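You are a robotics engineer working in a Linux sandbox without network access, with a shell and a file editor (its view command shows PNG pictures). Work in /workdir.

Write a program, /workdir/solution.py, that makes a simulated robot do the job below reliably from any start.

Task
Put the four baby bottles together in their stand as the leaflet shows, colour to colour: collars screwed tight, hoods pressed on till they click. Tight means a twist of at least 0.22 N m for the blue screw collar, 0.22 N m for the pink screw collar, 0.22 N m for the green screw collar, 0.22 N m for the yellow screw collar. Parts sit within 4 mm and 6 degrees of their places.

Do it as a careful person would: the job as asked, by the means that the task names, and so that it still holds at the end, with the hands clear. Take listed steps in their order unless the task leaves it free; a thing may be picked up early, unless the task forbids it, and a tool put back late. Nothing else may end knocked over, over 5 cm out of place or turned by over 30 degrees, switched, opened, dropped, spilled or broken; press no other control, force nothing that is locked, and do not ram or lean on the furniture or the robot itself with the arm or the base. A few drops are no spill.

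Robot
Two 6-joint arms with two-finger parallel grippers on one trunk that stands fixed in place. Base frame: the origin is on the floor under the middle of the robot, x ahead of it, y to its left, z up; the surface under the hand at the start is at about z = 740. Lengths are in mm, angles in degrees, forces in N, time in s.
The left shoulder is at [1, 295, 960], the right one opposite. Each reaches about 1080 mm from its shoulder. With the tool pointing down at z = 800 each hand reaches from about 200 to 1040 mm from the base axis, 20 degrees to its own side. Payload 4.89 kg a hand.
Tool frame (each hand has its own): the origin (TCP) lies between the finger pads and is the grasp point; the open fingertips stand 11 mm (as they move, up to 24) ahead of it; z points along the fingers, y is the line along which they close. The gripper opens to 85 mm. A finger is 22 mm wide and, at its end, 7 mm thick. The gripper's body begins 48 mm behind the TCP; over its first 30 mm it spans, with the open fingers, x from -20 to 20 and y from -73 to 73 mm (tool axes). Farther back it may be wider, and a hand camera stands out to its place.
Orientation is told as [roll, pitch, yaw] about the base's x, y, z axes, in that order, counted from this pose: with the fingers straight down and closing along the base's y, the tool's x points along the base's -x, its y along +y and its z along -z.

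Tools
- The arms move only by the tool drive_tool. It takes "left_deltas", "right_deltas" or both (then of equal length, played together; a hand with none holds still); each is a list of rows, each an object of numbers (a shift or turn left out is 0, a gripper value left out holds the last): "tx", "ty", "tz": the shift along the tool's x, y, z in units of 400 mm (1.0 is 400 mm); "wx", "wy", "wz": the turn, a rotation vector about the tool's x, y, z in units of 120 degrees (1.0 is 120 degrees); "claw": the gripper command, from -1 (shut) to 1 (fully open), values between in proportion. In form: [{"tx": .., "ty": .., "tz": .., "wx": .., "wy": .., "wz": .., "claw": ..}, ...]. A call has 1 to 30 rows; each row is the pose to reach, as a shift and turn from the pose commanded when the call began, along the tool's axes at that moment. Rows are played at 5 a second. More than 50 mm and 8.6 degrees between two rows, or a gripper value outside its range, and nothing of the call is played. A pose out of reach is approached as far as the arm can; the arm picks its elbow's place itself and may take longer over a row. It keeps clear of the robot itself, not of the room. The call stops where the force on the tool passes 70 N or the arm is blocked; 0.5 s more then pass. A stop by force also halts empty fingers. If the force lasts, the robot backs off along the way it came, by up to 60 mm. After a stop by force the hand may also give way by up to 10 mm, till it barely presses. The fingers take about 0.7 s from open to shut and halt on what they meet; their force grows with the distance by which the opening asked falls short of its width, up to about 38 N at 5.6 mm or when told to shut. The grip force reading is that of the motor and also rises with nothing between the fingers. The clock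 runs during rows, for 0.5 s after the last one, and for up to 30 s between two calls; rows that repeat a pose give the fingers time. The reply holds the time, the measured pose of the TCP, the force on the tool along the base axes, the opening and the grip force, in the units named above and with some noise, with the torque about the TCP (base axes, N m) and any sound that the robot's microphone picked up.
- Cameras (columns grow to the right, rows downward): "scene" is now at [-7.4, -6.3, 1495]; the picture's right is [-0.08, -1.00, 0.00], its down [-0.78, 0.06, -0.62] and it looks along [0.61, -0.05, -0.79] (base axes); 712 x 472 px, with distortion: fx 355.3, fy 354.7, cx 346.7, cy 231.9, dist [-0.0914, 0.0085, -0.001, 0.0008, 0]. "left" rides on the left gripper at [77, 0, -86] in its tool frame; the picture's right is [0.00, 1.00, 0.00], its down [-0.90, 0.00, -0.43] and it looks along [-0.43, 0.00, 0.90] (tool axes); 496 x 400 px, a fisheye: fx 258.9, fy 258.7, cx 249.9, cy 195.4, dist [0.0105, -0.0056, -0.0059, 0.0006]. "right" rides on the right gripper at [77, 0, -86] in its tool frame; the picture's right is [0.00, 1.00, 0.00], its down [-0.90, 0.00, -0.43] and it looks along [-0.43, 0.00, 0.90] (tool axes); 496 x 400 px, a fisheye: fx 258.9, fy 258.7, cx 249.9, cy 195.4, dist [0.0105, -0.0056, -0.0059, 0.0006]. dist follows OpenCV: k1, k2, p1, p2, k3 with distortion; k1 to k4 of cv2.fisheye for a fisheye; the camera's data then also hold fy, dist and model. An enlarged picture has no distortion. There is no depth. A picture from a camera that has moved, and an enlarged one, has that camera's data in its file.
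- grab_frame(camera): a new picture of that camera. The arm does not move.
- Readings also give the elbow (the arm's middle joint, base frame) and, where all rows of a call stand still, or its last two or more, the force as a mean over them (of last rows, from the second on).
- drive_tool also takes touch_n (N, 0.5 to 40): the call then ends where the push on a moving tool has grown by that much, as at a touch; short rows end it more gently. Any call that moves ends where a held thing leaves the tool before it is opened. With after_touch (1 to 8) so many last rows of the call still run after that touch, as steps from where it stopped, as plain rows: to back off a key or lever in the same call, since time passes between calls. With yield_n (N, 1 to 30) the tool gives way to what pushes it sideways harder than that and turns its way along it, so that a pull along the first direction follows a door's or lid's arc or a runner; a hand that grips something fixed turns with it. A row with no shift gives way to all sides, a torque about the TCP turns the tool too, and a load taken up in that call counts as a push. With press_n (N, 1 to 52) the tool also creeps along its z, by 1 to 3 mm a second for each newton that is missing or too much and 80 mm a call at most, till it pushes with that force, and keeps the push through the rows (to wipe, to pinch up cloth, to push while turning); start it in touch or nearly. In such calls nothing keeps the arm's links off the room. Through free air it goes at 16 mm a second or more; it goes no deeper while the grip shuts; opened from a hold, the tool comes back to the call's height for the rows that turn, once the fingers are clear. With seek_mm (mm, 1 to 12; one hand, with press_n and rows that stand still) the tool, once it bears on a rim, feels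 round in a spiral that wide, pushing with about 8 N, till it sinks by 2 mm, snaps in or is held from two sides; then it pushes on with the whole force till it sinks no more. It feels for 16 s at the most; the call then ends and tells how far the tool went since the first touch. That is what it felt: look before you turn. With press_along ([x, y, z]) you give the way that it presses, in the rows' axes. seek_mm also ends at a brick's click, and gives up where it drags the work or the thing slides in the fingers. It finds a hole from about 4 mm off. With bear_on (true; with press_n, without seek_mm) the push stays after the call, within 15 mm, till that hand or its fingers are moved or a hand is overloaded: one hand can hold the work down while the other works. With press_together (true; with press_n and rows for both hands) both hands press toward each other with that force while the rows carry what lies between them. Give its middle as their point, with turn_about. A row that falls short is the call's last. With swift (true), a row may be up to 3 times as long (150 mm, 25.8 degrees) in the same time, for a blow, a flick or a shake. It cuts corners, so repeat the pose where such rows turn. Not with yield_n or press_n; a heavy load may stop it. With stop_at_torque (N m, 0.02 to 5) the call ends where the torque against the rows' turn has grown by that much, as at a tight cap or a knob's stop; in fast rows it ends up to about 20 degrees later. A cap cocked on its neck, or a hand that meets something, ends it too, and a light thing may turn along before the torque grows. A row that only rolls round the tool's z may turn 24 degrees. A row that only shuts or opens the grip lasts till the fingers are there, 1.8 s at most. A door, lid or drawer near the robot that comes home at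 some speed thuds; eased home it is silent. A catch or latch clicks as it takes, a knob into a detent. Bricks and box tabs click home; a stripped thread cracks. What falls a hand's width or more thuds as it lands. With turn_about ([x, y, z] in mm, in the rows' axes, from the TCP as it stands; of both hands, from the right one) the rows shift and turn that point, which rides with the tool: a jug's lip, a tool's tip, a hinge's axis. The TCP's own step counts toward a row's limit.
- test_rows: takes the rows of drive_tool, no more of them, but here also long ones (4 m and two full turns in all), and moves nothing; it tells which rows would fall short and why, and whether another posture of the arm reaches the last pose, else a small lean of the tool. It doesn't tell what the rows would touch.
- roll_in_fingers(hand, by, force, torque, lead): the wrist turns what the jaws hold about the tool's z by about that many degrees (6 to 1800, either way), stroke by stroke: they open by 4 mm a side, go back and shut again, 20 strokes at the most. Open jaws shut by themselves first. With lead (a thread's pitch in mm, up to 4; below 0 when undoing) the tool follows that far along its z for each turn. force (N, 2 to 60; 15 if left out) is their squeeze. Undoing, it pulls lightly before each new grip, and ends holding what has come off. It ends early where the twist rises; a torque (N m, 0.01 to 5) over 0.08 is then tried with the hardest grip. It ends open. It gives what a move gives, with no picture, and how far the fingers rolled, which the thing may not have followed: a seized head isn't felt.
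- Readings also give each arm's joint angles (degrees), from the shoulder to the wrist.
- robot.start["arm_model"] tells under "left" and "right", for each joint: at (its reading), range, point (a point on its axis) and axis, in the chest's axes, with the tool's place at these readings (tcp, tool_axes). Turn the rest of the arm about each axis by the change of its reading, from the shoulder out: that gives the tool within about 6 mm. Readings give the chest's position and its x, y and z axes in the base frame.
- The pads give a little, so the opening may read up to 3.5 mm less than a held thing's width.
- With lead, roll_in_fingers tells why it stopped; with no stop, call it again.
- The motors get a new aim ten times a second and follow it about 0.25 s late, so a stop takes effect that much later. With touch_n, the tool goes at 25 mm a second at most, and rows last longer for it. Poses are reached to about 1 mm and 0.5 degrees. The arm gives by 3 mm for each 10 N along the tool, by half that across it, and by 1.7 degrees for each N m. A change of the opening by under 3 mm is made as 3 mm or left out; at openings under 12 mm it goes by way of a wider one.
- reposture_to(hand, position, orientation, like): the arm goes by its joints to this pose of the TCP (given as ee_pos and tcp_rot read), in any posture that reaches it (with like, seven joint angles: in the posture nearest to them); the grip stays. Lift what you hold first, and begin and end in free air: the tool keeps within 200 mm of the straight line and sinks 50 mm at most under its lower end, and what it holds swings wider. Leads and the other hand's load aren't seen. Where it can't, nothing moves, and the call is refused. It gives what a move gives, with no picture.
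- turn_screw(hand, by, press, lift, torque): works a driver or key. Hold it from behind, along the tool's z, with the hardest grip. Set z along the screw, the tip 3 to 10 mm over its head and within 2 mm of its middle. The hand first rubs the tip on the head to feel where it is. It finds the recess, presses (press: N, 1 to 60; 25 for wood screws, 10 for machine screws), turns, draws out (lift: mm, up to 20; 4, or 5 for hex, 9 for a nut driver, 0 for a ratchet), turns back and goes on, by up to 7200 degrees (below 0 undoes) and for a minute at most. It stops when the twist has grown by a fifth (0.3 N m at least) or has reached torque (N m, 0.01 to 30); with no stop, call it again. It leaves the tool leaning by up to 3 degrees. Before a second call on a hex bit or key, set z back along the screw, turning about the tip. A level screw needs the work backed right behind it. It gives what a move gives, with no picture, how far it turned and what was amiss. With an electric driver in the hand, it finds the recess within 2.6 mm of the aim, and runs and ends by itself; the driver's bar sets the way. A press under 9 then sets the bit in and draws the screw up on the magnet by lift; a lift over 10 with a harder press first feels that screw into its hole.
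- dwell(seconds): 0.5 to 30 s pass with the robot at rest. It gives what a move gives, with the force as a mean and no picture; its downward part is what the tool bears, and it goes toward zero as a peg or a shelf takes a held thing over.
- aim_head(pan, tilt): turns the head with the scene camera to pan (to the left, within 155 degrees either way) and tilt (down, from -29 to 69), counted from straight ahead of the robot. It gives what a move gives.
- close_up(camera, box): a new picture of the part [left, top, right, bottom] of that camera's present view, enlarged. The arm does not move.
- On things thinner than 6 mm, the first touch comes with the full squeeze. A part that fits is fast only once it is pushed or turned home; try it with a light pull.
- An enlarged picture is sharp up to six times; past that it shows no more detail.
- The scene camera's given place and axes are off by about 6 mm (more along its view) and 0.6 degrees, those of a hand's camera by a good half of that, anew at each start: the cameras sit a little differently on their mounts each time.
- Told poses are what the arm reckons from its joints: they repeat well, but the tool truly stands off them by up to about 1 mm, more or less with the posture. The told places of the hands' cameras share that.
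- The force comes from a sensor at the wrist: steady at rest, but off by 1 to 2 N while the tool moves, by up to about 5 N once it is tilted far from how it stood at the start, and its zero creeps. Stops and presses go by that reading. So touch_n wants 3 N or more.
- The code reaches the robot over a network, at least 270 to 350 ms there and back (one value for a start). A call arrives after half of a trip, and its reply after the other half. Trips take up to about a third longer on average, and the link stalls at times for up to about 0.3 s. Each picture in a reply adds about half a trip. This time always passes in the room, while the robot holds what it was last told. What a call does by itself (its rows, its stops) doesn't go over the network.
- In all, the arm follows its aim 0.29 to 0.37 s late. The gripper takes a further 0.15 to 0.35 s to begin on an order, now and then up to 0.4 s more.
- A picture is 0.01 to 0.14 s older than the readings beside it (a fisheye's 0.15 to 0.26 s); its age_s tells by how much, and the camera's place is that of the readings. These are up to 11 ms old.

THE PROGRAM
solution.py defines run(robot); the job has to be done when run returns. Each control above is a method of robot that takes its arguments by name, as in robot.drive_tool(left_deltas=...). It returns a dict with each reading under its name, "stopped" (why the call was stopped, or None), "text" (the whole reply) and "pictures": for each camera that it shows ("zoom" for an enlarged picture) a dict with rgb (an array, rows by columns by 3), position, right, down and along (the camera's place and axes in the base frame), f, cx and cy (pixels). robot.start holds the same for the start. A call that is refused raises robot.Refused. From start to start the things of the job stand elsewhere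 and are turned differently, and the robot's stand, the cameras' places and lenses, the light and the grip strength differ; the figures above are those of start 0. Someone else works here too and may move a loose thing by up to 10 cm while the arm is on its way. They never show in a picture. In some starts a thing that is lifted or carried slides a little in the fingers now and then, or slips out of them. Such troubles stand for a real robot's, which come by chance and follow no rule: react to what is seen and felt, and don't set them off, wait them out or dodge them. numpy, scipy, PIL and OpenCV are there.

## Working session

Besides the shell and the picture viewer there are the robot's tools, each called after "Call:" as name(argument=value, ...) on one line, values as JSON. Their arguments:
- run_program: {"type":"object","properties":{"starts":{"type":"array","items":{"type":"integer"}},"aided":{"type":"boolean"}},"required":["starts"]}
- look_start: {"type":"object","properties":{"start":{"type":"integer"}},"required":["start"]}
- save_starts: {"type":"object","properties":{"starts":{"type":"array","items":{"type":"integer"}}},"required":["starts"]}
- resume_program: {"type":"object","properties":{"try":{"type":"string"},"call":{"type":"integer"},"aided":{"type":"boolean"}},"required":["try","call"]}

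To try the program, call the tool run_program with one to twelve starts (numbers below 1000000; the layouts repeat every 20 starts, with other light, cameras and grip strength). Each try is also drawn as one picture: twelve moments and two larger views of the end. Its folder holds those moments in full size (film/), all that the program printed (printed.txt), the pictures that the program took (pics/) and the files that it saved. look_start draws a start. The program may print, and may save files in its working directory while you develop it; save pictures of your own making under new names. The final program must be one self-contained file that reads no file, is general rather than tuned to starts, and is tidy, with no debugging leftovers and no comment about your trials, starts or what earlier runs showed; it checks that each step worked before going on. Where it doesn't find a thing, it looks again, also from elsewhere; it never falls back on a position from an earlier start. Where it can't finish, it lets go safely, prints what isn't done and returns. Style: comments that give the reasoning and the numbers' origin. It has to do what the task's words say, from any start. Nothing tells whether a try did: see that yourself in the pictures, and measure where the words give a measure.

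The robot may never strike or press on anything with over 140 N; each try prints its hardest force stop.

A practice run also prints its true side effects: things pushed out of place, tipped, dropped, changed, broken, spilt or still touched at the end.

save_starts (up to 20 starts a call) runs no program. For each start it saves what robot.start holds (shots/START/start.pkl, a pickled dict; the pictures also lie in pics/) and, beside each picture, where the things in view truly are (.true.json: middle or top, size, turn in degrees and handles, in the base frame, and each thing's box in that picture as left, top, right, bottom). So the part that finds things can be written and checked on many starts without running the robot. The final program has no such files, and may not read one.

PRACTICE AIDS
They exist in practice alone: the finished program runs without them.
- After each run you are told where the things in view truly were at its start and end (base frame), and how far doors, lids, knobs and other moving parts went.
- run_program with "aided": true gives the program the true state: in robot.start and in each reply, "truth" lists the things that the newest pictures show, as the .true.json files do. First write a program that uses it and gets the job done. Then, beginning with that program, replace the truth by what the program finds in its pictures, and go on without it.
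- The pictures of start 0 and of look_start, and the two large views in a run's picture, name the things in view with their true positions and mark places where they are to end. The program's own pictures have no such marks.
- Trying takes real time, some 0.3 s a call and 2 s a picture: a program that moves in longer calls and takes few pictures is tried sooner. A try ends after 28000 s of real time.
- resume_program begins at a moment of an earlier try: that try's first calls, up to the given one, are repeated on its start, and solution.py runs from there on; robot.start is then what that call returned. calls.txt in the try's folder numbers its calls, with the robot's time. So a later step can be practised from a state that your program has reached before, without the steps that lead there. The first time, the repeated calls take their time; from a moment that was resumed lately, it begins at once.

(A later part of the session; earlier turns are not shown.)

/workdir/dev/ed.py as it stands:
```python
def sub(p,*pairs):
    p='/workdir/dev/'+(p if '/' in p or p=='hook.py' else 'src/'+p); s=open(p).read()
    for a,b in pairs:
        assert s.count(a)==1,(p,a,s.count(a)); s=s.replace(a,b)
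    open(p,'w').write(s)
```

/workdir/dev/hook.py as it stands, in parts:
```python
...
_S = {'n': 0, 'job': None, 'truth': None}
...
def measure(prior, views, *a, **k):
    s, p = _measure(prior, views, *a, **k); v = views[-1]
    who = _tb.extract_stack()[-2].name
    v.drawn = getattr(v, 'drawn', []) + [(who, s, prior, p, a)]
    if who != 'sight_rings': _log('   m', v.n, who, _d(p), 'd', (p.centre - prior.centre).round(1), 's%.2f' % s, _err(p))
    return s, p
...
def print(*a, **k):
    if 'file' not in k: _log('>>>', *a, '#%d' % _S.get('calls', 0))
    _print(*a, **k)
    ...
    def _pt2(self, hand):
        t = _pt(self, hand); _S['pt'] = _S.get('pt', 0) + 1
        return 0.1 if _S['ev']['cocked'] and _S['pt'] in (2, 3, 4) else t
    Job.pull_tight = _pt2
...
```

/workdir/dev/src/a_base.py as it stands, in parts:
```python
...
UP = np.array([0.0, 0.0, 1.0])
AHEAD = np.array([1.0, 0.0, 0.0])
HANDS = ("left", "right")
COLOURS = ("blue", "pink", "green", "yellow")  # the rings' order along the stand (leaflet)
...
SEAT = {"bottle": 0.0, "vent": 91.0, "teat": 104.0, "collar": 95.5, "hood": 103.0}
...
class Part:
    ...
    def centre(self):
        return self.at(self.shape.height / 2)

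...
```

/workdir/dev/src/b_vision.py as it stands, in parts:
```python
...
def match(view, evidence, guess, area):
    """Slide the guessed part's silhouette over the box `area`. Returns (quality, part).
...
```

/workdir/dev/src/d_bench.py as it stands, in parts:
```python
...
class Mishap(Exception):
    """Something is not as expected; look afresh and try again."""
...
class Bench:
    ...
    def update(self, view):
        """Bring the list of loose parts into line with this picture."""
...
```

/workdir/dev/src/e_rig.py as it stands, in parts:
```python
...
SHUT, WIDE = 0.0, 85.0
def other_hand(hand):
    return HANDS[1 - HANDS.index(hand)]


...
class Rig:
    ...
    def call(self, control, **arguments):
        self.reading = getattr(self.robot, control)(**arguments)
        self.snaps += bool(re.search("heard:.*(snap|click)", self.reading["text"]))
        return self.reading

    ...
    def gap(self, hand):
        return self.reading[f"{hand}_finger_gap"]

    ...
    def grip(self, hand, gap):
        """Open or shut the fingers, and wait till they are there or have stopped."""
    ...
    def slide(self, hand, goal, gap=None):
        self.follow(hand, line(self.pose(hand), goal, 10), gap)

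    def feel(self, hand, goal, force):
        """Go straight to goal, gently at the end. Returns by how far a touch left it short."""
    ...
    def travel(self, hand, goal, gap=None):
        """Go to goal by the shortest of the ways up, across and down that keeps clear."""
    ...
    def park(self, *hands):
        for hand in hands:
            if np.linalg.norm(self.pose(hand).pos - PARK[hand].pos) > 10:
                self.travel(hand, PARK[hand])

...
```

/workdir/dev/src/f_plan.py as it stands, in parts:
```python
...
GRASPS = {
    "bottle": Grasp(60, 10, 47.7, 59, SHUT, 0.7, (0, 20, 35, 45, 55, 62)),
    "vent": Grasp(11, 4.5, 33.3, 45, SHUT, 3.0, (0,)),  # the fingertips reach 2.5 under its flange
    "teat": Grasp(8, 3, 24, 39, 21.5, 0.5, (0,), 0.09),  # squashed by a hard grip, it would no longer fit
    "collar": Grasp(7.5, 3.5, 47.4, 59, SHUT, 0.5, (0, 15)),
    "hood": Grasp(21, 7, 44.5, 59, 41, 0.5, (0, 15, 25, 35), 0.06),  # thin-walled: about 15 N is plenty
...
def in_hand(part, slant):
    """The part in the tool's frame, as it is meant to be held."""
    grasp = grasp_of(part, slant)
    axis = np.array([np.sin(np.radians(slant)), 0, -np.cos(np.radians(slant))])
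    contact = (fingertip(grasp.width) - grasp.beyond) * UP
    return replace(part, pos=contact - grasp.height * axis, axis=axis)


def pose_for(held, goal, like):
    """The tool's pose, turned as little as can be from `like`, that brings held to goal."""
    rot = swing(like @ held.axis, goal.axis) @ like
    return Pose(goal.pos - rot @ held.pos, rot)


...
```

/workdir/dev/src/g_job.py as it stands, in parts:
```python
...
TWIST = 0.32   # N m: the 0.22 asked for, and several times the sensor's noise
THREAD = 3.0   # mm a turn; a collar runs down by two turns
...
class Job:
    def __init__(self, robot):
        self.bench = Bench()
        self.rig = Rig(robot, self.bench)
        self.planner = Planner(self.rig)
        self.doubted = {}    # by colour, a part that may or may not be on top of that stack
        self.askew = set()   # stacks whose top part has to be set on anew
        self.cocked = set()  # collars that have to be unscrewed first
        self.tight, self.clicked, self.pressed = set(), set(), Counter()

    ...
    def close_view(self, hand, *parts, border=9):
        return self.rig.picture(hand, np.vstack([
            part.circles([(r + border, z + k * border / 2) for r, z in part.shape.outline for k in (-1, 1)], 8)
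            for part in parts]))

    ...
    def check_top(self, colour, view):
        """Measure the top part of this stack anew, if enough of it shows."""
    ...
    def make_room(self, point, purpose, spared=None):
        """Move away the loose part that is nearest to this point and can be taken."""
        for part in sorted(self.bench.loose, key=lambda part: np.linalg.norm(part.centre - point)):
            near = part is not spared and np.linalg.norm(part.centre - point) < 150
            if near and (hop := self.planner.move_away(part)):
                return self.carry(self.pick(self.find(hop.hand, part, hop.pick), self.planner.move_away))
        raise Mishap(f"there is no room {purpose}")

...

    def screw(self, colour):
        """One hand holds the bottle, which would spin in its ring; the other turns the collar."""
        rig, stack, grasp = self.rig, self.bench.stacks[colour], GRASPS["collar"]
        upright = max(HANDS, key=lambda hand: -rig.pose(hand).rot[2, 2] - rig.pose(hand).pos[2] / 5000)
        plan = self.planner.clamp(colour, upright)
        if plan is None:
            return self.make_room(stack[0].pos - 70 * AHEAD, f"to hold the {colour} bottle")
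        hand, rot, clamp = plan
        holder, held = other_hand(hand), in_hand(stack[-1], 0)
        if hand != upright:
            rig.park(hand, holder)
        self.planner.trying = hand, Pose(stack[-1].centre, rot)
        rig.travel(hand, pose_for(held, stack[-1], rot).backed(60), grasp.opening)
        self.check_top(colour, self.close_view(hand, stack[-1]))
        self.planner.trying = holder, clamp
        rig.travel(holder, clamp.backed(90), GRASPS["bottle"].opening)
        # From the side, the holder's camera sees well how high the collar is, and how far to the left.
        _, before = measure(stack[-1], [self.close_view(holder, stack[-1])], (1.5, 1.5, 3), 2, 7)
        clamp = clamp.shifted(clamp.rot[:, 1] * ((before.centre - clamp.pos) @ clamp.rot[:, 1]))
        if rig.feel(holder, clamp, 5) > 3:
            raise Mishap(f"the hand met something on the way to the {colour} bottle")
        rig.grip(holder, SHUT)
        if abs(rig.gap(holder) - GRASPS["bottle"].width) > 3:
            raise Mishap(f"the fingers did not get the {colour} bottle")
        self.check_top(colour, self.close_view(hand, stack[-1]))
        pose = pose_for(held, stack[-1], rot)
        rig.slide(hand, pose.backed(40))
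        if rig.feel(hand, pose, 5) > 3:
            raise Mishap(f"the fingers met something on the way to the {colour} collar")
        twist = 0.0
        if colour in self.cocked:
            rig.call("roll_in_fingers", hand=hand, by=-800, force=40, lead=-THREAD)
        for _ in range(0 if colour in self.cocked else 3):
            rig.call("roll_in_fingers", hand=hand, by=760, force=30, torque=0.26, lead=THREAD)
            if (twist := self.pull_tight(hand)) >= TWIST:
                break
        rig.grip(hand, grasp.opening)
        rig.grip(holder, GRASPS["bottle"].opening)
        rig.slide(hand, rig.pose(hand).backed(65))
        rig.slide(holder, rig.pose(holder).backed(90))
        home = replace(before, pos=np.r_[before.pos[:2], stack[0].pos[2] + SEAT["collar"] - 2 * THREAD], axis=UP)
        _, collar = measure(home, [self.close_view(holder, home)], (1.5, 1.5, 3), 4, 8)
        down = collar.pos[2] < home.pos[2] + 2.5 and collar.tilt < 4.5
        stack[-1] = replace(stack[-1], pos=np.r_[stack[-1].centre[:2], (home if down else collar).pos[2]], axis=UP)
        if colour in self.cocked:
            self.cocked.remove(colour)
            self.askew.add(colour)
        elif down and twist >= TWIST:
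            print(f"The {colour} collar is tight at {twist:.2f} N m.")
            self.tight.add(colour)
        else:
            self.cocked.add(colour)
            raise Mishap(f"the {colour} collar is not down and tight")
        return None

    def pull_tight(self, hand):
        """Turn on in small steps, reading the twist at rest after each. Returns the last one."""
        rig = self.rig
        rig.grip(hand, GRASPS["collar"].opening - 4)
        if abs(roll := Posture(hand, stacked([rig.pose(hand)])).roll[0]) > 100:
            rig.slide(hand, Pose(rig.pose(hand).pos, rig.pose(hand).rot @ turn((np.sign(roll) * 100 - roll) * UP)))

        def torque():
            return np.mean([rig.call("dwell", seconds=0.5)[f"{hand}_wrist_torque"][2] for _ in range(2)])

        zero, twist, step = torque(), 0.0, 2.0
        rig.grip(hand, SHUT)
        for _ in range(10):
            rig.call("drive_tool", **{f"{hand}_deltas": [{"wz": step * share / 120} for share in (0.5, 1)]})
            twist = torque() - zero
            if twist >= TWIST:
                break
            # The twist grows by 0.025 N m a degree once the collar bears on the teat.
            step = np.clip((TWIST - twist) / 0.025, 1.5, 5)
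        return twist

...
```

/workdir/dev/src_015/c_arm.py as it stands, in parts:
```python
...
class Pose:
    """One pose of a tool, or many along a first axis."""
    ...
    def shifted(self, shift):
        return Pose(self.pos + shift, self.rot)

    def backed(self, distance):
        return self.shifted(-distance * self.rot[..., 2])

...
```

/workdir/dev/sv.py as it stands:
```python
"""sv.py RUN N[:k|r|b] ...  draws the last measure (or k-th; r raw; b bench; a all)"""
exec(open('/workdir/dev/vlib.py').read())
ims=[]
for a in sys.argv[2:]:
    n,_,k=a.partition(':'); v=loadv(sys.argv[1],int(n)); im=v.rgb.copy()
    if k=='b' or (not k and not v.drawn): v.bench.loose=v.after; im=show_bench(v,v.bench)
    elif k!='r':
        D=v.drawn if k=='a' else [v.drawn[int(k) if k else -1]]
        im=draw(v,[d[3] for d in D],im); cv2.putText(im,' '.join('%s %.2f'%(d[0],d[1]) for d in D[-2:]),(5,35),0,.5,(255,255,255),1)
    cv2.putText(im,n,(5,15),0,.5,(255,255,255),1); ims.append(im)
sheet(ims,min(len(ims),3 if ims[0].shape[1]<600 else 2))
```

Call:
run_program(starts=[126,127,128,129,130,138], aided=true)

```text
start 126: the program ran to its end; ended at 1421 s after 618 calls; force stops 4, the hardest at 102 N; side effects: none; picture: runs/018_start126/film.png
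truly, at the start (base frame, mm): bottle stand middle [590.0, -90.0, 763.0], turned -90.0 degrees; blue baby bottle middle [593.0, 146.0, 797.0], turned 91.0 degrees; air vent middle [382.0, 317.0, 754.0], turned -56.0 degrees; teat middle [371.0, -187.0, 763.0], turned 139.0 degrees; pink baby bottle middle [733.0, -349.0, 797.0], turned 109.0 degrees; air vent middle [448.0, 261.0, 756.0], turned 4.0 degrees; teat middle [425.0, 113.0, 765.0], turned 163.0 degrees; green baby bottle middle [714.0, 121.0, 797.0], turned 137.0 degrees; air vent middle [506.0, -37.0, 756.0], turned -83.0 degrees; teat middle [478.0, -171.0, 765.0], turned -126.0 degrees; yellow baby bottle middle [826.0, -457.0, 764.0], turned 95.0 degrees; air vent middle [445.0, -294.0, 756.0], turned -148.0 degrees; teat middle [367.0, -46.0, 762.0], turned -144.0 degrees; blue screw collar middle [526.0, -331.0, 757.0], turned 44.0 degrees; blue bottle hood middle [793.0, 257.0, 763.0], turned 55.0 degrees; pink screw collar middle [515.0, 150.0, 757.0], turned -90.0 degrees
truly, at the end (base frame, mm): bottle stand middle [590.0, -90.0, 763.0], turned -90.0 degrees; blue baby bottle middle [589.0, 27.0, 807.0], turned 71.0 degrees; air vent middle [439.0, 6.0, 772.0], turned -61.0 degrees; teat middle [590.0, -129.0, 879.0], turned 158.0 degrees; pink baby bottle middle [396.0, -18.0, 771.0], turned 120.0 degrees; air vent middle [589.0, 27.0, 857.0], turned -28.0 degrees; teat middle [589.0, 27.0, 879.0], turned 154.0 degrees; green baby bottle middle [589.0, -129.0, 807.0], turned 92.0 degrees; air vent middle [590.0, -129.0, 857.0], turned -98.0 degrees; teat middle [458.0, 17.0, 772.0], turned -61.0 degrees; yellow baby bottle middle [590.0, -207.0, 807.0], turned 50.0 degrees; air vent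 middle [590.0, -207.0, 857.0], turned -137.0 degrees; teat middle [590.0, -207.0, 879.0], turned -129.0 degrees; blue screw collar middle [589.0, 27.0, 857.0], turned 24.0 degrees; blue bottle hood middle [793.0, 257.0, 763.0], turned 55.0 degrees; pink screw collar middle [439.0, 6.0, 771.0], turned 125.0 degrees
64 s: the bottles
297 s: the vents
478 s: the teats
509 s: injected: the held thing left the tool
661 s: the collars
726 s: injected: the held thing left the tool
The blue collar is tight at 0.46 N m.
1148 s: the pink collar is not down and tight
1234 s: the teat is not where it was in the stand
1249 s: the right arm stopped: stopped in row 10 (right hand): the force on the tool passed its limit at 70 N (the readings are from after the stop); the commanded pose is now the measured one
1263 s: the right arm stopped: stopped in row 11 (right hand): the force on the tool passed its limit at 70 N (the readings are from after the stop); the commanded pose is now the measured one
1281 s: the right arm stopped: stopped in row 2 (right hand): the force on the tool passed its limit at 102 N (the readings are from after the stop); the commanded pose is now the measured one
1300 s: the right arm stopped: stopped in row 2 (right hand): the force on the tool passed its limit at 77 N (the readings are from after the stop); the commanded pose is now the measured one
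1383 s: the teats
1396 s: the teat is not where it was
Stopping: the teat is not where it was
Not done: pink teat not in place; pink collar not in place; blue hood not in place; pink hood not in place; green hood not in place; yellow hood not in place; pink collar not tight; green collar not tight; yellow collar not tight; blue hood not clicked; pink hood not clicked; green hood not clicked; yellow hood not clicked

start 127: the program ran to its end; ended at 1720 s after 687 calls; force stops 0; side effects: none; picture: runs/018_start127/film.png
truly, at the start (base frame, mm): bottle stand middle [654.0, -134.0, 763.0], turned 92.0 degrees; blue baby bottle middle [621.0, 119.0, 797.0], turned 104.0 degrees; air vent middle [529.0, 89.0, 756.0], turned 18.0 degrees; teat middle [481.0, -81.0, 765.0], turned 165.0 degrees; pink baby bottle middle [645.0, -570.0, 764.0], turned -177.0 degrees; air vent middle [383.0, -94.0, 756.0], turned 53.0 degrees; teat middle [369.0, -34.0, 762.0], turned 90.0 degrees; green baby bottle middle [705.0, 129.0, 797.0], turned 77.0 degrees; air vent middle [519.0, -179.0, 756.0], turned 56.0 degrees; teat middle [425.0, -287.0, 765.0], turned -16.0 degrees; yellow baby bottle middle [688.0, -495.0, 797.0], turned -174.0 degrees; air vent middle [433.0, -506.0, 754.0], turned 15.0 degrees; teat middle [395.0, -438.0, 765.0], turned -149.0 degrees; blue screw collar middle [528.0, -248.0, 757.0], turned 69.0 degrees; blue bottle hood middle [652.0, 305.0, 770.0], turned -93.0 degrees; pink screw collar middle [442.0, 151.0, 757.0], turned -123.0 degrees
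truly, at the end (base frame, mm): bottle stand middle [653.0, -134.0, 763.0], turned 92.0 degrees; blue baby bottle middle [658.0, -251.0, 807.0], turned 29.0 degrees; air vent middle [649.0, -17.0, 857.0], turned 20.0 degrees; teat middle [652.0, -95.0, 879.0], turned 148.0 degrees; pink baby bottle middle [655.0, -172.0, 807.0], turned -19.0 degrees; air vent middle [658.0, -251.0, 857.0], turned 23.0 degrees; teat middle [649.0, -17.0, 879.0], turned 120.0 degrees; green baby bottle middle [652.0, -95.0, 807.0], turned 47.0 degrees; air vent middle [655.0, -172.0, 857.0], turned 25.0 degrees; teat middle [658.0, -251.0, 879.0], turned -18.0 degrees; yellow baby bottle middle [649.0, -17.0, 807.0], turned -129.0 degrees; air vent middle [652.0, -95.0, 857.0], turned 106.0 degrees; teat middle [655.0, -172.0, 879.0], turned -106.0 degrees; blue screw collar middle [658.0, -251.0, 857.0], turned 53.0 degrees; blue bottle hood middle [658.0, -251.0, 882.0], turned -154.0 degrees; pink screw collar middle [655.0, -172.0, 857.0], turned -142.0 degrees
65 s: the bottles
289 s: the green ring is not where it was in the stand
374 s: the vents
456 s: the vent is not where it was
598 s: the teats
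754 s: the collars
824 s: injected: the held thing left the tool
The blue collar is tight at 0.41 N m.
The pink collar is tight at 0.32 N m.
The green collar is tight at 0.35 N m.
The yellow collar is tight at 0.52 N m.
1387 s: the hoods
1578 s: injected: the held thing left the tool
All four bottles are assembled.

start 128: the program ran to its end; ended at 1794 s after 775 calls; force stops 0; side effects: none; picture: runs/018_start128/film.png
truly, at the start (base frame, mm): bottle stand middle [592.0, -67.0, 763.0], turned -90.0 degrees; blue baby bottle middle [703.0, 129.0, 797.0], turned -100.0 degrees; air vent middle [477.0, 293.0, 756.0], turned -7.0 degrees; teat middle [403.0, -204.0, 765.0], turned -87.0 degrees; pink baby bottle middle [685.0, -176.0, 797.0], turned 137.0 degrees; air vent middle [371.0, 316.0, 753.0], turned 10.0 degrees; teat middle [410.0, -144.0, 765.0], turned 102.0 degrees; green baby bottle middle [708.0, 28.0, 797.0], turned -135.0 degrees; air vent middle [396.0, -280.0, 756.0], turned 126.0 degrees; teat middle [473.0, -114.0, 765.0], turned 31.0 degrees; yellow baby bottle middle [713.0, -436.0, 797.0], turned 75.0 degrees; air vent middle [582.0, -456.0, 754.0], turned 164.0 degrees; teat middle [397.0, 128.0, 765.0], turned -62.0 degrees; blue screw collar middle [502.0, -244.0, 757.0], turned 116.0 degrees; blue bottle hood middle [690.0, -93.0, 770.0], turned 2.0 degrees; pink screw collar middle [389.0, 3.0, 757.0], turned 38.0 degrees
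truly, at the end (base frame, mm): bottle stand middle [591.0, -67.0, 763.0], turned -90.0 degrees; blue baby bottle middle [591.0, 49.0, 807.0], turned -129.0 degrees; air vent middle [591.0, 49.0, 857.0], turned -38.0 degrees; teat middle [591.0, -183.0, 879.0], turned -103.0 degrees; pink baby bottle middle [464.0, -246.0, 771.0], turned 95.0 degrees; air vent middle [514.0, -241.0, 770.0], turned 95.0 degrees; teat middle [591.0, -107.0, 879.0], turned 102.0 degrees; green baby bottle middle [591.0, -107.0, 807.0], turned -106.0 degrees; air vent middle [591.0, -183.0, 857.0], turned 140.0 degrees; teat middle [536.0, -239.0, 770.0], turned -90.0 degrees; yellow baby bottle middle [591.0, -184.0, 807.0], turned 104.0 degrees; air vent middle [591.0, -107.0, 857.0], turned 87.0 degrees; teat middle [591.0, 49.0, 879.0], turned -64.0 degrees; blue screw collar middle [591.0, 49.0, 857.0], turned 129.0 degrees; blue bottle hood middle [690.0, -93.0, 770.0], turned 2.0 degrees; pink screw collar middle [514.0, -242.0, 771.0], turned -85.0 degrees
Looking again: injected
68 s: the bottles
235 s: the vents
298 s: the blue bottle is not where it was in the stand
The blue bottle sits askew.
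532 s: injected: the held thing left the tool
642 s: the teats
786 s: the collars
The blue collar is tight at 0.47 N m.
1258 s: the pink collar is not down and tight
1405 s: the teat is not where it was in the stand
1466 s: the teats
1496 s: the teat is not where it was
1589 s: no teat is in view
1626 s: the teat is not where it was
1714 s: no teat is in view
1762 s: the teat is not where it was
Stopping: the teat is not where it was
Not done: pink teat not in place; pink collar not in place; blue hood not in place; pink hood not in place; green hood not in place; yellow hood not in place; pink collar not tight; green collar not tight; yellow collar not tight; blue hood not clicked; pink hood not clicked; green hood not clicked; yellow hood not clicked

start 129: the program ran to its end; ended at 1841 s after 766 calls; force stops 0; side effects: none; picture: runs/018_start129/film.png
truly, at the start (base frame, mm): bottle stand middle [840.0, 10.0, 763.0], turned -90.0 degrees; blue baby bottle middle [929.0, 382.0, 797.0], turned 101.0 degrees; air vent middle [653.0, 127.0, 756.0], turned -49.0 degrees; teat middle [631.0, 341.0, 765.0], turned -79.0 degrees; pink baby bottle middle [871.0, -230.0, 797.0], turned 135.0 degrees; air vent middle [645.0, 279.0, 756.0], turned -11.0 degrees; teat middle [753.0, 197.0, 765.0], turned 64.0 degrees; green baby bottle middle [938.0, 181.0, 797.0], turned -87.0 degrees; air vent middle [675.0, -379.0, 756.0], turned 93.0 degrees; teat middle [691.0, 197.0, 765.0], turned 174.0 degrees; yellow baby bottle middle [1073.0, -290.0, 790.0], turned -115.0 degrees; air vent middle [704.0, -174.0, 756.0], turned -178.0 degrees; teat middle [741.0, -391.0, 765.0], turned 37.0 degrees; blue screw collar middle [674.0, -309.0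, 757.0], turned 94.0 degrees; blue bottle hood middle [931.0, 49.0, 770.0], turned 53.0 degrees; pink screw collar middle [754.0, 327.0, 757.0], turned 141.0 degrees
truly, at the end (base frame, mm): bottle stand middle [839.0, 10.0, 763.0], turned -90.0 degrees; blue baby bottle middle [840.0, 127.0, 807.0], turned 84.0 degrees; air vent middle [841.0, 127.0, 857.0], turned -51.0 degrees; teat middle [839.0, 49.0, 879.0], turned -5.0 degrees; pink baby bottle middle [839.0, 50.0, 807.0], turned 165.0 degrees; air vent middle [839.0, 50.0, 857.0], turned 31.0 degrees; teat middle [839.0, -28.0, 879.0], turned -28.0 degrees; green baby bottle middle [839.0, -28.0, 807.0], turned -133.0 degrees; air vent middle [839.0, -106.0, 857.0], turned 133.0 degrees; teat middle [840.0, 127.0, 879.0], turned -173.0 degrees; yellow baby bottle middle [839.0, -107.0, 807.0], turned -101.0 degrees; air vent middle [839.0, -29.0, 857.0], turned 107.0 degrees; teat middle [839.0, -106.0, 879.0], turned 33.0 degrees; blue screw collar middle [840.0, 127.0, 857.0], turned -58.0 degrees; blue bottle hood middle [840.0, 127.0, 882.0], turned 83.0 degrees; pink screw collar middle [839.0, 50.0, 857.0], turned -170.0 degrees
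63 s: the bottles
236 s: the vents
260 s: the fingers did not get the vent
416 s: the teats
596 s: the collars
672 s: injected: the held thing left the tool
734 s: injected: the held thing left the tool
The blue collar is tight at 0.38 N m.
The pink collar is tight at 0.32 N m.
The green collar is tight at 0.33 N m.
The yellow collar is tight at 0.34 N m.
1467 s: the hoods
1510 s: injected: the held thing left the tool
1656 s: the yellow hood did not click
All four bottles are assembled.

start 130: the program ran to its end; ended at 1496 s after 660 calls; force stops 2, the hardest at 89 N; side effects: none; picture: runs/018_start130/film.png
truly, at the start (base frame, mm): bottle stand middle [540.0, -40.0, 763.0], turned -90.0 degrees; blue baby bottle middle [762.0, 228.0, 790.0], turned 168.0 degrees; air vent middle [342.0, 323.0, 756.0], turned 30.0 degrees; teat middle [343.0, -135.0, 765.0], turned -59.0 degrees; pink baby bottle middle [676.0, -311.0, 797.0], turned -13.0 degrees; air vent middle [355.0, 11.0, 756.0], turned -165.0 degrees; teat middle [339.0, -70.0, 765.0], turned -84.0 degrees; green baby bottle middle [586.0, 258.0, 797.0], turned -144.0 degrees; air vent middle [420.0, -52.0, 756.0], turned -9.0 degrees; teat middle [476.0, 184.0, 765.0], turned 143.0 degrees; yellow baby bottle middle [668.0, -92.0, 797.0], turned -70.0 degrees; air vent middle [356.0, -414.0, 756.0], turned -80.0 degrees; teat middle [486.0, -235.0, 765.0], turned -38.0 degrees; blue screw collar middle [320.0, -235.0, 755.0], turned 160.0 degrees; blue bottle hood middle [664.0, 87.0, 770.0], turned 0.0 degrees; pink screw collar middle [385.0, 145.0, 757.0], turned 33.0 degrees
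truly, at the end (base frame, mm): bottle stand middle [538.0, -40.0, 763.0], turned -90.0 degrees; blue baby bottle middle [537.0, 77.0, 807.0], turned 150.0 degrees; air vent middle [339.0, 433.0, 764.0], turned 96.0 degrees; teat middle [538.0, -157.0, 879.0], turned -72.0 degrees; pink baby bottle middle [290.0, 427.0, 764.0], turned 96.0 degrees; air vent middle [537.0, 77.0, 857.0], turned -133.0 degrees; teat middle [538.0, -79.0, 879.0], turned -98.0 degrees; green baby bottle middle [538.0, -79.0, 807.0], turned -174.0 degrees; air vent middle [538.0, -157.0, 857.0], turned -23.0 degrees; teat middle [537.0, 78.0, 879.0], turned 90.0 degrees; yellow baby bottle middle [538.0, -157.0, 807.0], turned -8.0 degrees; air vent middle [538.0, -79.0, 857.0], turned -35.0 degrees; teat middle [361.0, 435.0, 764.0], turned 95.0 degrees; blue screw collar middle [537.0, 77.0, 857.0], turned 93.0 degrees; blue bottle hood middle [664.0, 87.0, 770.0], turned 0.0 degrees; pink screw collar middle [340.0, 432.0, 764.0], turned 95.0 degrees
Looking again: injected
64 s: the bottles
148 s: injected: the held thing left the tool
202 s: the yellow ring is not where it was in the stand
263 s: injected: the held thing left the tool
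372 s: the vents
516 s: the teats
599 s: the teat is not where it was
650 s: injected: the held thing left the tool
700 s: the collars
The blue collar is tight at 0.34 N m.
1168 s: the pink collar is not down and tight
1299 s: the teat is not where it was in the stand
1314 s: the left arm stopped: stopped in row 11 (left hand): the force on the tool passed its limit at 70 N (the readings are from after the stop); the commanded pose is now the measured one
1332 s: the left arm stopped: stopped in row 2 (left hand): the force on the tool passed its limit at 89 N (the readings are from after the stop); the commanded pose is now the measured one
1350 s: injected: the held thing left the tool
1429 s: the teats
1433 s: no teat is in view
1488 s: no teat is in view
Stopping: no teat is in view
Not done: pink teat not in place; pink collar not in place; blue hood not in place; pink hood not in place; green hood not in place; yellow hood not in place; pink collar not tight; green collar not tight; yellow collar not tight; blue hood not clicked; pink hood not clicked; green hood not clicked; yellow hood not clicked

start 138: the program ran to its end; ended at 1440 s after 623 calls; force stops 0; side effects: none; picture: runs/018_start138/film.png
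truly, at the start (base frame, mm): bottle stand middle [640.0, -90.0, 763.0], turned -90.0 degrees; blue baby bottle middle [865.0, 146.0, 790.0], turned 42.0 degrees; air vent middle [423.0, 75.0, 754.0], turned -101.0 degrees; teat middle [512.0, -208.0, 765.0], turned -117.0 degrees; pink baby bottle middle [727.0, -226.0, 797.0], turned 109.0 degrees; air vent middle [610.0, 137.0, 756.0], turned 164.0 degrees; teat middle [550.0, 161.0, 765.0], turned 62.0 degrees; green baby bottle middle [772.0, -138.0, 797.0], turned -66.0 degrees; air vent middle [560.0, -505.0, 754.0], turned -105.0 degrees; teat middle [432.0, -246.0, 765.0], turned 126.0 degrees; yellow baby bottle middle [674.0, -486.0, 797.0], turned -52.0 degrees; air vent middle [448.0, -424.0, 756.0], turned -114.0 degrees; teat middle [420.0, -112.0, 763.0], turned 81.0 degrees; blue screw collar middle [530.0, -285.0, 757.0], turned -179.0 degrees; blue bottle hood middle [875.0, 232.0, 763.0], turned 151.0 degrees; pink screw collar middle [437.0, -47.0, 757.0], turned 104.0 degrees
truly, at the end (base frame, mm): bottle stand middle [640.0, -89.0, 763.0], turned -90.0 degrees; blue baby bottle middle [640.0, 28.0, 807.0], turned 88.0 degrees; air vent middle [641.0, 29.0, 857.0], turned -130.0 degrees; teat middle [641.0, -205.0, 879.0], turned -125.0 degrees; pink baby bottle middle [641.0, -50.0, 807.0], turned 125.0 degrees; air vent middle [641.0, -49.0, 857.0], turned 148.0 degrees; teat middle [641.0, 29.0, 879.0], turned 48.0 degrees; green baby bottle middle [640.0, -128.0, 807.0], turned -34.0 degrees; air vent middle [640.0, -128.0, 857.0], turned -40.0 degrees; teat middle [640.0, -128.0, 879.0], turned 140.0 degrees; yellow baby bottle middle [640.0, -205.0, 807.0], turned -21.0 degrees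; air vent middle [640.0, -205.0, 857.0], turned -85.0 degrees; teat middle [641.0, -49.0, 879.0], turned 96.0 degrees; blue screw collar middle [640.0, 28.0, 857.0], turned 171.0 degrees; blue bottle hood middle [640.0, 28.0, 882.0], turned 101.0 degrees; pink screw collar middle [641.0, -50.0, 857.0], turned 75.0 degrees
64 s: the bottles
177 s: no bottle is in view
225 s: the vents
391 s: the teats
407 s: the teat is not where it was
557 s: the collars
592 s: injected: the held thing left the tool
The blue collar is tight at 0.43 N m.
The pink collar is tight at 0.47 N m.
The green collar is tight at 0.36 N m.
The yellow collar is tight at 0.36 N m.
1181 s: the hoods
1291 s: the pink hood did not click
1360 s: the green hood is not where it was in the stand
All four bottles are assembled.
```

```bash
cd /workdir; awk '$1>1040 && $1<1265' runs/018_start126/log.txt | cut -c1-260 | awk '!/ m /||!seen[$3]++' | grep -vE "update|route none" | head -60
```

```text
1077 grip left gap 47.4 f 37 F [0.0, 0.4, 0.2] 
1085 pull_tight 0.34 z 873.1 
1085   ! 472 roll_in_fingers the twist at the wrist rose to the torque asked for ['fingers rolled: 0.0', 'strokes: 2']
1110 grip left gap 47.4 f 36 F [0.2, -0.5, -0.3] 
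1114 pull_tight 0.36 z 873.1 
1114   ! 482 roll_in_fingers the twist at the wrist rose to the torque asked for ['fingers rolled: 0.0', 'strokes: 2']
1136 grip left gap 47.7 f 36 F [-0.2, -0.3, -0.3] 
1141 pull_tight 0.45 z 873.9 
1148    m 128 screw pink collar [590.  -50.5 857.9] t0.1 d [0.9 0.5 0.9] s0.65 ERR [-0.   0.5  0.9] tt0
1148 >>> 1148 s: the pink collar is not down and tight #496
1163 clamp pink right [580.8 -52.6 805.1] [ 0.9 -0.  -0.5] #504 
1170    m 132 check_top pink collar [590.2 -50.3 857.6] t0.9 d [-0.3  1.   0.6] s0.59 ERR [0.2 0.7 0.6] tt0
1176    m 133 screw pink collar [589.9 -51.5 857.4] t0.1 d [-0.3 -1.2 -0.1] s0.64 ERR [-0.1 -0.5  0.4] tt0
1182 feel left short 0.2 off [-0.1  0.1  0.2] F [0.4, -0.7, -4.8] 
1186 grip left gap 47.4 f 36 F [0.2, -0.6, -4.8] 
1186    m 134 check_top pink collar [590.5 -50.9 857.6] t1.2 d [ 0.3 -0.6  0.1] s0.56 ERR [0.5 0.1 0.6] tt0
1191 feel right short 0.4 off [ 0.5 -0.1  0.3] F [0.4, 0.1, 0.0] 
1191   ! 515 roll_in_fingers it turns too hard, or the strokes slip, at about 1.16 N m ['fingers rolled: -13.0', 'strokes: 2']
1214    m 135 screw pink collar [589.3 -52.  857.4] t0.2 d [-0.5 -0.5  0.4] s0.64 ERR [-0.7 -1.   0.4] tt0
1214 route pink collar [590.5 -50.9 857. ] t0.0 right slant 0 cost 41 -> pink seat #521 
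1221    m 136 tried pink collar [589.8 -51.1 857.8] t0.5 d [-0.6 -0.2  0.8] s0.60 ERR [-0.2 -0.1  0.8] tt0
1227 feel right short 0.3 off [-0.2  0.5  0.3] F [0.9, 0.1, -0.3] 
1231 grip right gap 48.0 f 37 F [0.9, -0.1, -0.3] 
1234    m 137 check_held pink collar [615.4 -38.1 922.2] t0.0 d [-0.2  0.3 -0.3] s0.51 ERR [ 0.4 -0.1  0.2] tt1
1234 >>> 1234 s: the teat is not where it was in the stand #531
1242   ! 538 drive_tool stopped in row 10 (right hand): the force on the tool passed its limit at 7 []
1249 >>> 1249 s: the right arm stopped: stopped in row 10 (right hand): the force on the tool passed its limit at 70 N (the readings are from after the stop); the commanded pose is now the measured one #538
1256   ! 545 drive_tool stopped in row 11 (right hand): the force on the tool passed its limit at 7 []
1263 >>> 1263 s: the right arm stopped: stopped in row 11 (right hand): the force on the tool passed its limit at 70 N (the readings are from after the stop); the commanded pose is now the measured one #545
```

```bash
cd /workdir && grep -h "rolled: -" runs/018_*/log.txt | cut -c1-200; python3 - <<'EOF'
import glob,re,numpy as np
Z=[];T=[];S=[];H=[]
for f in glob.glob('/workdir/runs/01[3-8]*/log.txt'):
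    last=None
    for l in open(f):
        m=re.match(r'\d+ pull_tight ([\d.]+) z ([\d.]+)',l)
        if m: last=float(m[2])
        m=re.match(r'\d+ +m \d+ screw \w+ collar \[(.*?)\] t([\d.]+) d \[(.*?)\] s([\d.]+)',l)
        if m and last: Z.append(float(m[3].split()[2])); T.append(float(m[2])); S.append(float(m[4])); H.append(last); last=None
for n,a in zip('ZTSH',(Z,T,S,H)): print(n,len(a),np.percentile(a,[0,5,50,95,100]))
EOF
awk '$1>236 && $1<300' runs/018_start129/log.txt | cut -c1-150 | head -24;  awk '$1>440 && $1<475' runs/018_start127/log.txt | cut -c1-150 | head -14;  awk '$1>391 && $1<430' runs/018_start138/log.txt | cut -c1-150 | head -14
```

```text
1191   ! 515 roll_in_fingers it turns too hard, or the strokes slip, at about 1.16 N m ['fingers rolled: -13.0', 'strokes: 2']
1305   ! 568 roll_in_fingers  ['fingers rolled: -387.0', 'strokes: 8']
1211   ! 549 roll_in_fingers it turns too hard, or the strokes slip, at about 1.10 N m ['fingers rolled: -333.0', 'strokes: 6']
Z 94 [-0.5   -0.335  0.4    1.     1.2  ]
T 94 [0.1   0.165 0.5   0.8   0.9  ]
S 94 [0.6  0.62 0.65 0.69 0.7 ]
H 94 [872.9   873.465 875.1   876.535 877.   ]
242 update v35 n=16 {} 
242 update v36 n=16 {} 
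242 route none 
242 route vent [647.  280.4 756. ] t0.0 left slant 0 cost 45 -> blue seat #105 
248 update v37 n=16 {} 
248    m 38 tried vent [646.3 278.6 754.6] t0.3 d [ 0.4  0.1 -1.4] s0.76 ERR [ 1.3 -0.4 -1.4] tt0
248    m 38 gauge vent [646.  278.6 755.7] t0.3 d [-0.3  0.  -0.3] s0.75 ERR [ 1.  -0.4 -0.3] tt0
248 route vent [646.  278.6 755.7] t0.3 left slant 0 cost 45 -> blue seat #108 
251    m 39 tried vent [646.9 278.5 755.4] t0.5 d [ 0.9 -0.1 -0.2] s0.79 ERR [ 1.9 -0.5 -0.6] tt0
251    m 39 gauge vent [646.7 278.5 755.7] t0.4 d [-0.1  0.  -0.3] s0.78 ERR [ 1.7 -0.5 -0.3] tt0
257 feel left short 0.2 off [0.4 0.3 0.2] F [0.2, -0.4, 1.2] 
260 grip left gap 0.0 f 18 F [0.1, -0.5, 0.0] 
260 >>> 260 s: the fingers did not get the vent #114
267 update v41 n=16 {} 
267 update v42 n=16 {} 
267 route none 
267 route vent [654.3 125.7 756. ] t0.0 left slant 0 cost 46 -> blue seat #120 
275 update v43 n=16 {} 
275    m 44 tried vent [654.2 126.9 754.8] t0.4 d [ 0.4  0.3 -1.2] s0.75 ERR [ 1.2 -0.1 -1.2] tt0
275    m 44 gauge vent [654.  126.9 755.7] t0.3 d [-0.3 -0.  -0.3] s0.74 ERR [ 1.  -0.1 -0.3] tt0
275 route vent [654.  126.9 755.7] t0.3 left slant 0 cost 46 -> blue seat #123 
279    m 45 tried vent [654.9 126.2 755.4] t0.4 d [ 0.9 -0.7 -0.3] s0.77 ERR [ 1.9 -0.8 -0.6] tt0
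279    m 45 gauge vent [654.8 126.2 755.7] t0.3 d [-0.2  0.  -0.3] s0.77 ERR [ 1.8 -0.8 -0.3] tt0
285 feel left short 0.1 off [ 0.6 -0.1  0.1] F [-0.2, -0.5, 0.8] 
441    m 60 check_held vent [ 679.7 -162.   897.1] t0.3 d [-0.5  0.   0.6] s0.53 ERR [0.7 1.  1.1] tt0
441    m 60 check_held vent [ 679.5 -162.1  897.4] t0.4 d [-0.7 -0.1  1. ] s0.55 ERR [0.5 0.9 1.4] tt0
441    m 60 check_top pink bottle [ 655.3 -172.2  806.8] t0.3 d [ 2.3 -2.  -0.2] s0.66 ERR [ 0.3  0.8 -0.2] tt0
446 feel right short 0.1 off [-0.1  0.5  0.1] F [0.4, -0.5, 0.9] 
451    m 61 inspect vent [ 655.4 -171.6  857.5] t0.2 d [0.1 0.6 0.5] s0.72 ERR [0.4 0.4 0.5] tt0
451    m 61 inspect pink bottle [ 654.9 -172.2  807.1] t0.4 d [-0.4 -0.   0.3] s0.47 ERR [-0.1  0.8  0.1] tt0
451 route none 
451 route vent [363.8  11.6 749. ] t0.0 right slant 0 cost 40 -> green seat #187 
456 update v62 n=14 {'vent*': 1, 'vent': 1} 
456 >>> 456 s: the vent is not where it was #189
466 update v64 n=14 {'vent*': 1, 'vent': 1} 
466 update v65 n=14 {'vent*': 2} 
466 route none 
466 route vent [523.1  83.3 762.3] t65.0 left slant -12 cost 224 -> yellow vent [553. 247. 758.] t0.0 #195 (5.7s)
396 update v64 n=12 {} 
396 update v65 n=12 {} 
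396 route none 
396 route teat [ 511.9 -206.5  765. ] t0.0 right slant 0 cost 36 -> yellow seat #200 
402 update v66 n=12 {} 
402    m 67 tried teat [ 513.1 -207.5  764.1] t0.8 d [ 2.2  1.  -0.9] s0.71 ERR [ 1.1  0.5 -0.9] tt0
402    m 67 gauge teat [ 512.8 -207.5  764.9] t0.5 d [-0.3  0.  -0.1] s0.70 ERR [ 0.8  0.5 -0.1] tt0
402 route teat [ 512.8 -207.5  764.9] t0.5 right slant 0 cost 36 -> yellow seat #203 
407    m 68 tried teat [ 511.  -207.5  764.7] t7.2 d [-1.9 -0.  -0.2] s0.07 
407 >>> 407 s: the teat is not where it was #206
415 update v71 n=12 {} 
415 update v72 n=12 {} 
415 route none 
415 route teat [ 508.9 -118.9  765. ] t0.0 right slant 0 cost 37 -> yellow seat #212 
```

```bash
cd /workdir && cat > /tmp/e5.py <<'EOF'
exec(open('/workdir/dev/ed.py').read())
s=open('/workdir/dev/src/g_job.py').read()
a=s.index('    def screw(self, colour):'); b=s.index('    def pull_tight(self, hand):')
s=s[:a]+'''    def screw(self, colour):
        """One hand holds the bottle, which would spin in its ring; the other turns the collar."""
        rig, stack = self.rig, self.bench.stacks[colour]
        upright = max(HANDS, key=lambda hand: -rig.pose(hand).rot[2, 2] - rig.pose(hand).pos[2] / 5000)
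        plan = self.planner.clamp(colour, upright)
        if plan is None:
            self.make_room(stack[0].pos - 70 * AHEAD, f"to hold the {colour} bottle")
            return
        hand, rot, clamp = plan
        holder, held = other_hand(hand), in_hand(stack[-1], 0)
        if hand != upright:
            rig.park(hand, holder)
        self.planner.trying = hand, Pose(stack[-1].centre, rot)
        rig.travel(hand, pose_for(held, stack[-1], rot).backed(60), GRASPS["collar"].opening)
        self.check_top(colour, self.close_view(hand, stack[-1]))
        before = self.hold_bottle(holder, colour, clamp)
        self.check_top(colour, self.close_view(hand, stack[-1]))
        pose = pose_for(held, stack[-1], rot)
        rig.slide(hand, pose.backed(40))
        if rig.feel(hand, pose, 5) > 3:
            raise Mishap(f"the fingers met something on the way to the {colour} collar")
        if colour in self.cocked:  # turned back, it can drop into its thread
            rig.call("roll_in_fingers", hand=hand, by=-270, force=30)
        for _ in range(3):
            rig.call("roll_in_fingers", hand=hand, by=760, force=30, torque=0.26, lead=THREAD)
            if (twist := self.pull_tight(hand)) >= TWIST:
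                break
        rig.grip(hand, GRASPS["collar"].opening)
        rig.grip(holder, GRASPS["bottle"].opening)
        rig.slide(hand, rig.pose(hand).backed(65))
        rig.slide(holder, rig.pose(holder).backed(90))
        # A collar that has jammed on its thread takes a twist too, but stays high or leans.
        home = replace(before, pos=np.r_[before.pos[:2], stack[0].pos[2] + SEAT["collar"] - 2 * THREAD], axis=UP)
        _, collar = measure(home, [self.close_view(holder, home)], (1.5, 1.5, 3), 4, 8)
        down = collar.pos[2] < home.pos[2] + THREAD and collar.tilt < 4.5
        stack[-1] = replace(stack[-1], pos=np.r_[stack[-1].centre[:2], (home if down else collar).pos[2]], axis=UP)
        if not down:
            self.cocked.add(colour)
        if not down or twist < TWIST:
            raise Mishap(f"the {colour} collar is not down and tight")
        print(f"The {colour} collar is tight at {twist:.2f} N m.")
        self.tight.add(colour)

    def hold_bottle(self, hand, colour, pose):
        """Grip this bottle from the front. Returns its collar, as measured from there."""
        rig, collar = self.rig, self.bench.stacks[colour][-1]
        self.planner.trying = hand, pose
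        rig.travel(hand, pose.backed(90), GRASPS["bottle"].opening)
        # From the side, the camera sees well how high the collar is, and how far to the left.
        _, collar = measure(collar, [self.close_view(hand, collar)], (1.5, 1.5, 3), 2, 7)
        pose = pose.shifted(pose.rot[:, 1] * ((collar.centre - pose.pos) @ pose.rot[:, 1]))
        if rig.feel(hand, pose, 5) > 3:
            raise Mishap(f"the hand met something on the way to the {colour} bottle")
        rig.grip(hand, SHUT)
        if abs(rig.gap(hand) - GRASPS["bottle"].width) > 3:
            raise Mishap(f"the fingers did not get the {colour} bottle")
        return collar

'''+s[b:]
open('/workdir/dev/src/g_job.py','w').write(s)
sub('g_job.py',('# collars that have to be unscrewed first','# collars that have to be turned back first'))
sub('hook.py',('''        return 0.1 if _S['ev']['cocked'] and _S['pt'] in (2, 3, 4) else t''','''        if _S['ev']['cocked'] and _S['pt'] == 2: self.cocked.update(COLOURS[1:3]); raise Mishap('injected: cocked')
        return t'''))
EOF
python3 /tmp/e5.py; export OMP_NUM_THREADS=1; grep -n "update" runs/018_start127/log.txt | sed -n 6,22p | cut -c1-100; python3 dev/sv.py 018_start127 65:b 64:b 62:b 49:b
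```

```text
38:144 update v19 n=20 {'vent*': 2, 'green collar*': 1, 'pink bottle*': 1, 'vent': 2} 
61:189 update v24 n=19 {'vent*': 2, 'vent': 2} 
77:225 update v29 n=19 {'vent*': 2, 'vent': 3} (1.6s)
93:269 update v34 n=18 {'vent*': 2, 'vent': 3} 
107:299 update v39 n=16 {'vent*': 1, 'vent': 3} 
108:299 update v40 n=16 {'vent': 2, 'vent*': 2} 
115:333 update v43 n=17 {'vent*': 1, 'vent': 3} 
116:333 update v44 n=17 {'vent': 2, 'vent*': 2} (1.7s)
119:341 update v45 n=17 {'vent': 3, 'vent*': 1} 
134:380 update v50 n=16 {'vent*': 1, 'vent': 3} 
135:380 update v51 n=16 {'vent': 2, 'vent*': 2} (1.5s)
138:389 update v52 n=16 {'vent*': 1, 'vent': 3} 
154:422 update v57 n=16 {'vent*': 1, 'vent': 3} (1.7s)
170:456 update v62 n=14 {'vent*': 1, 'vent': 1} 
172:466 update v64 n=14 {'vent*': 1, 'vent': 1} 
173:466 update v65 n=14 {'vent*': 2} 
176:482 update v66 n=14 {'vent*': 1, 'vent': 1} 
```

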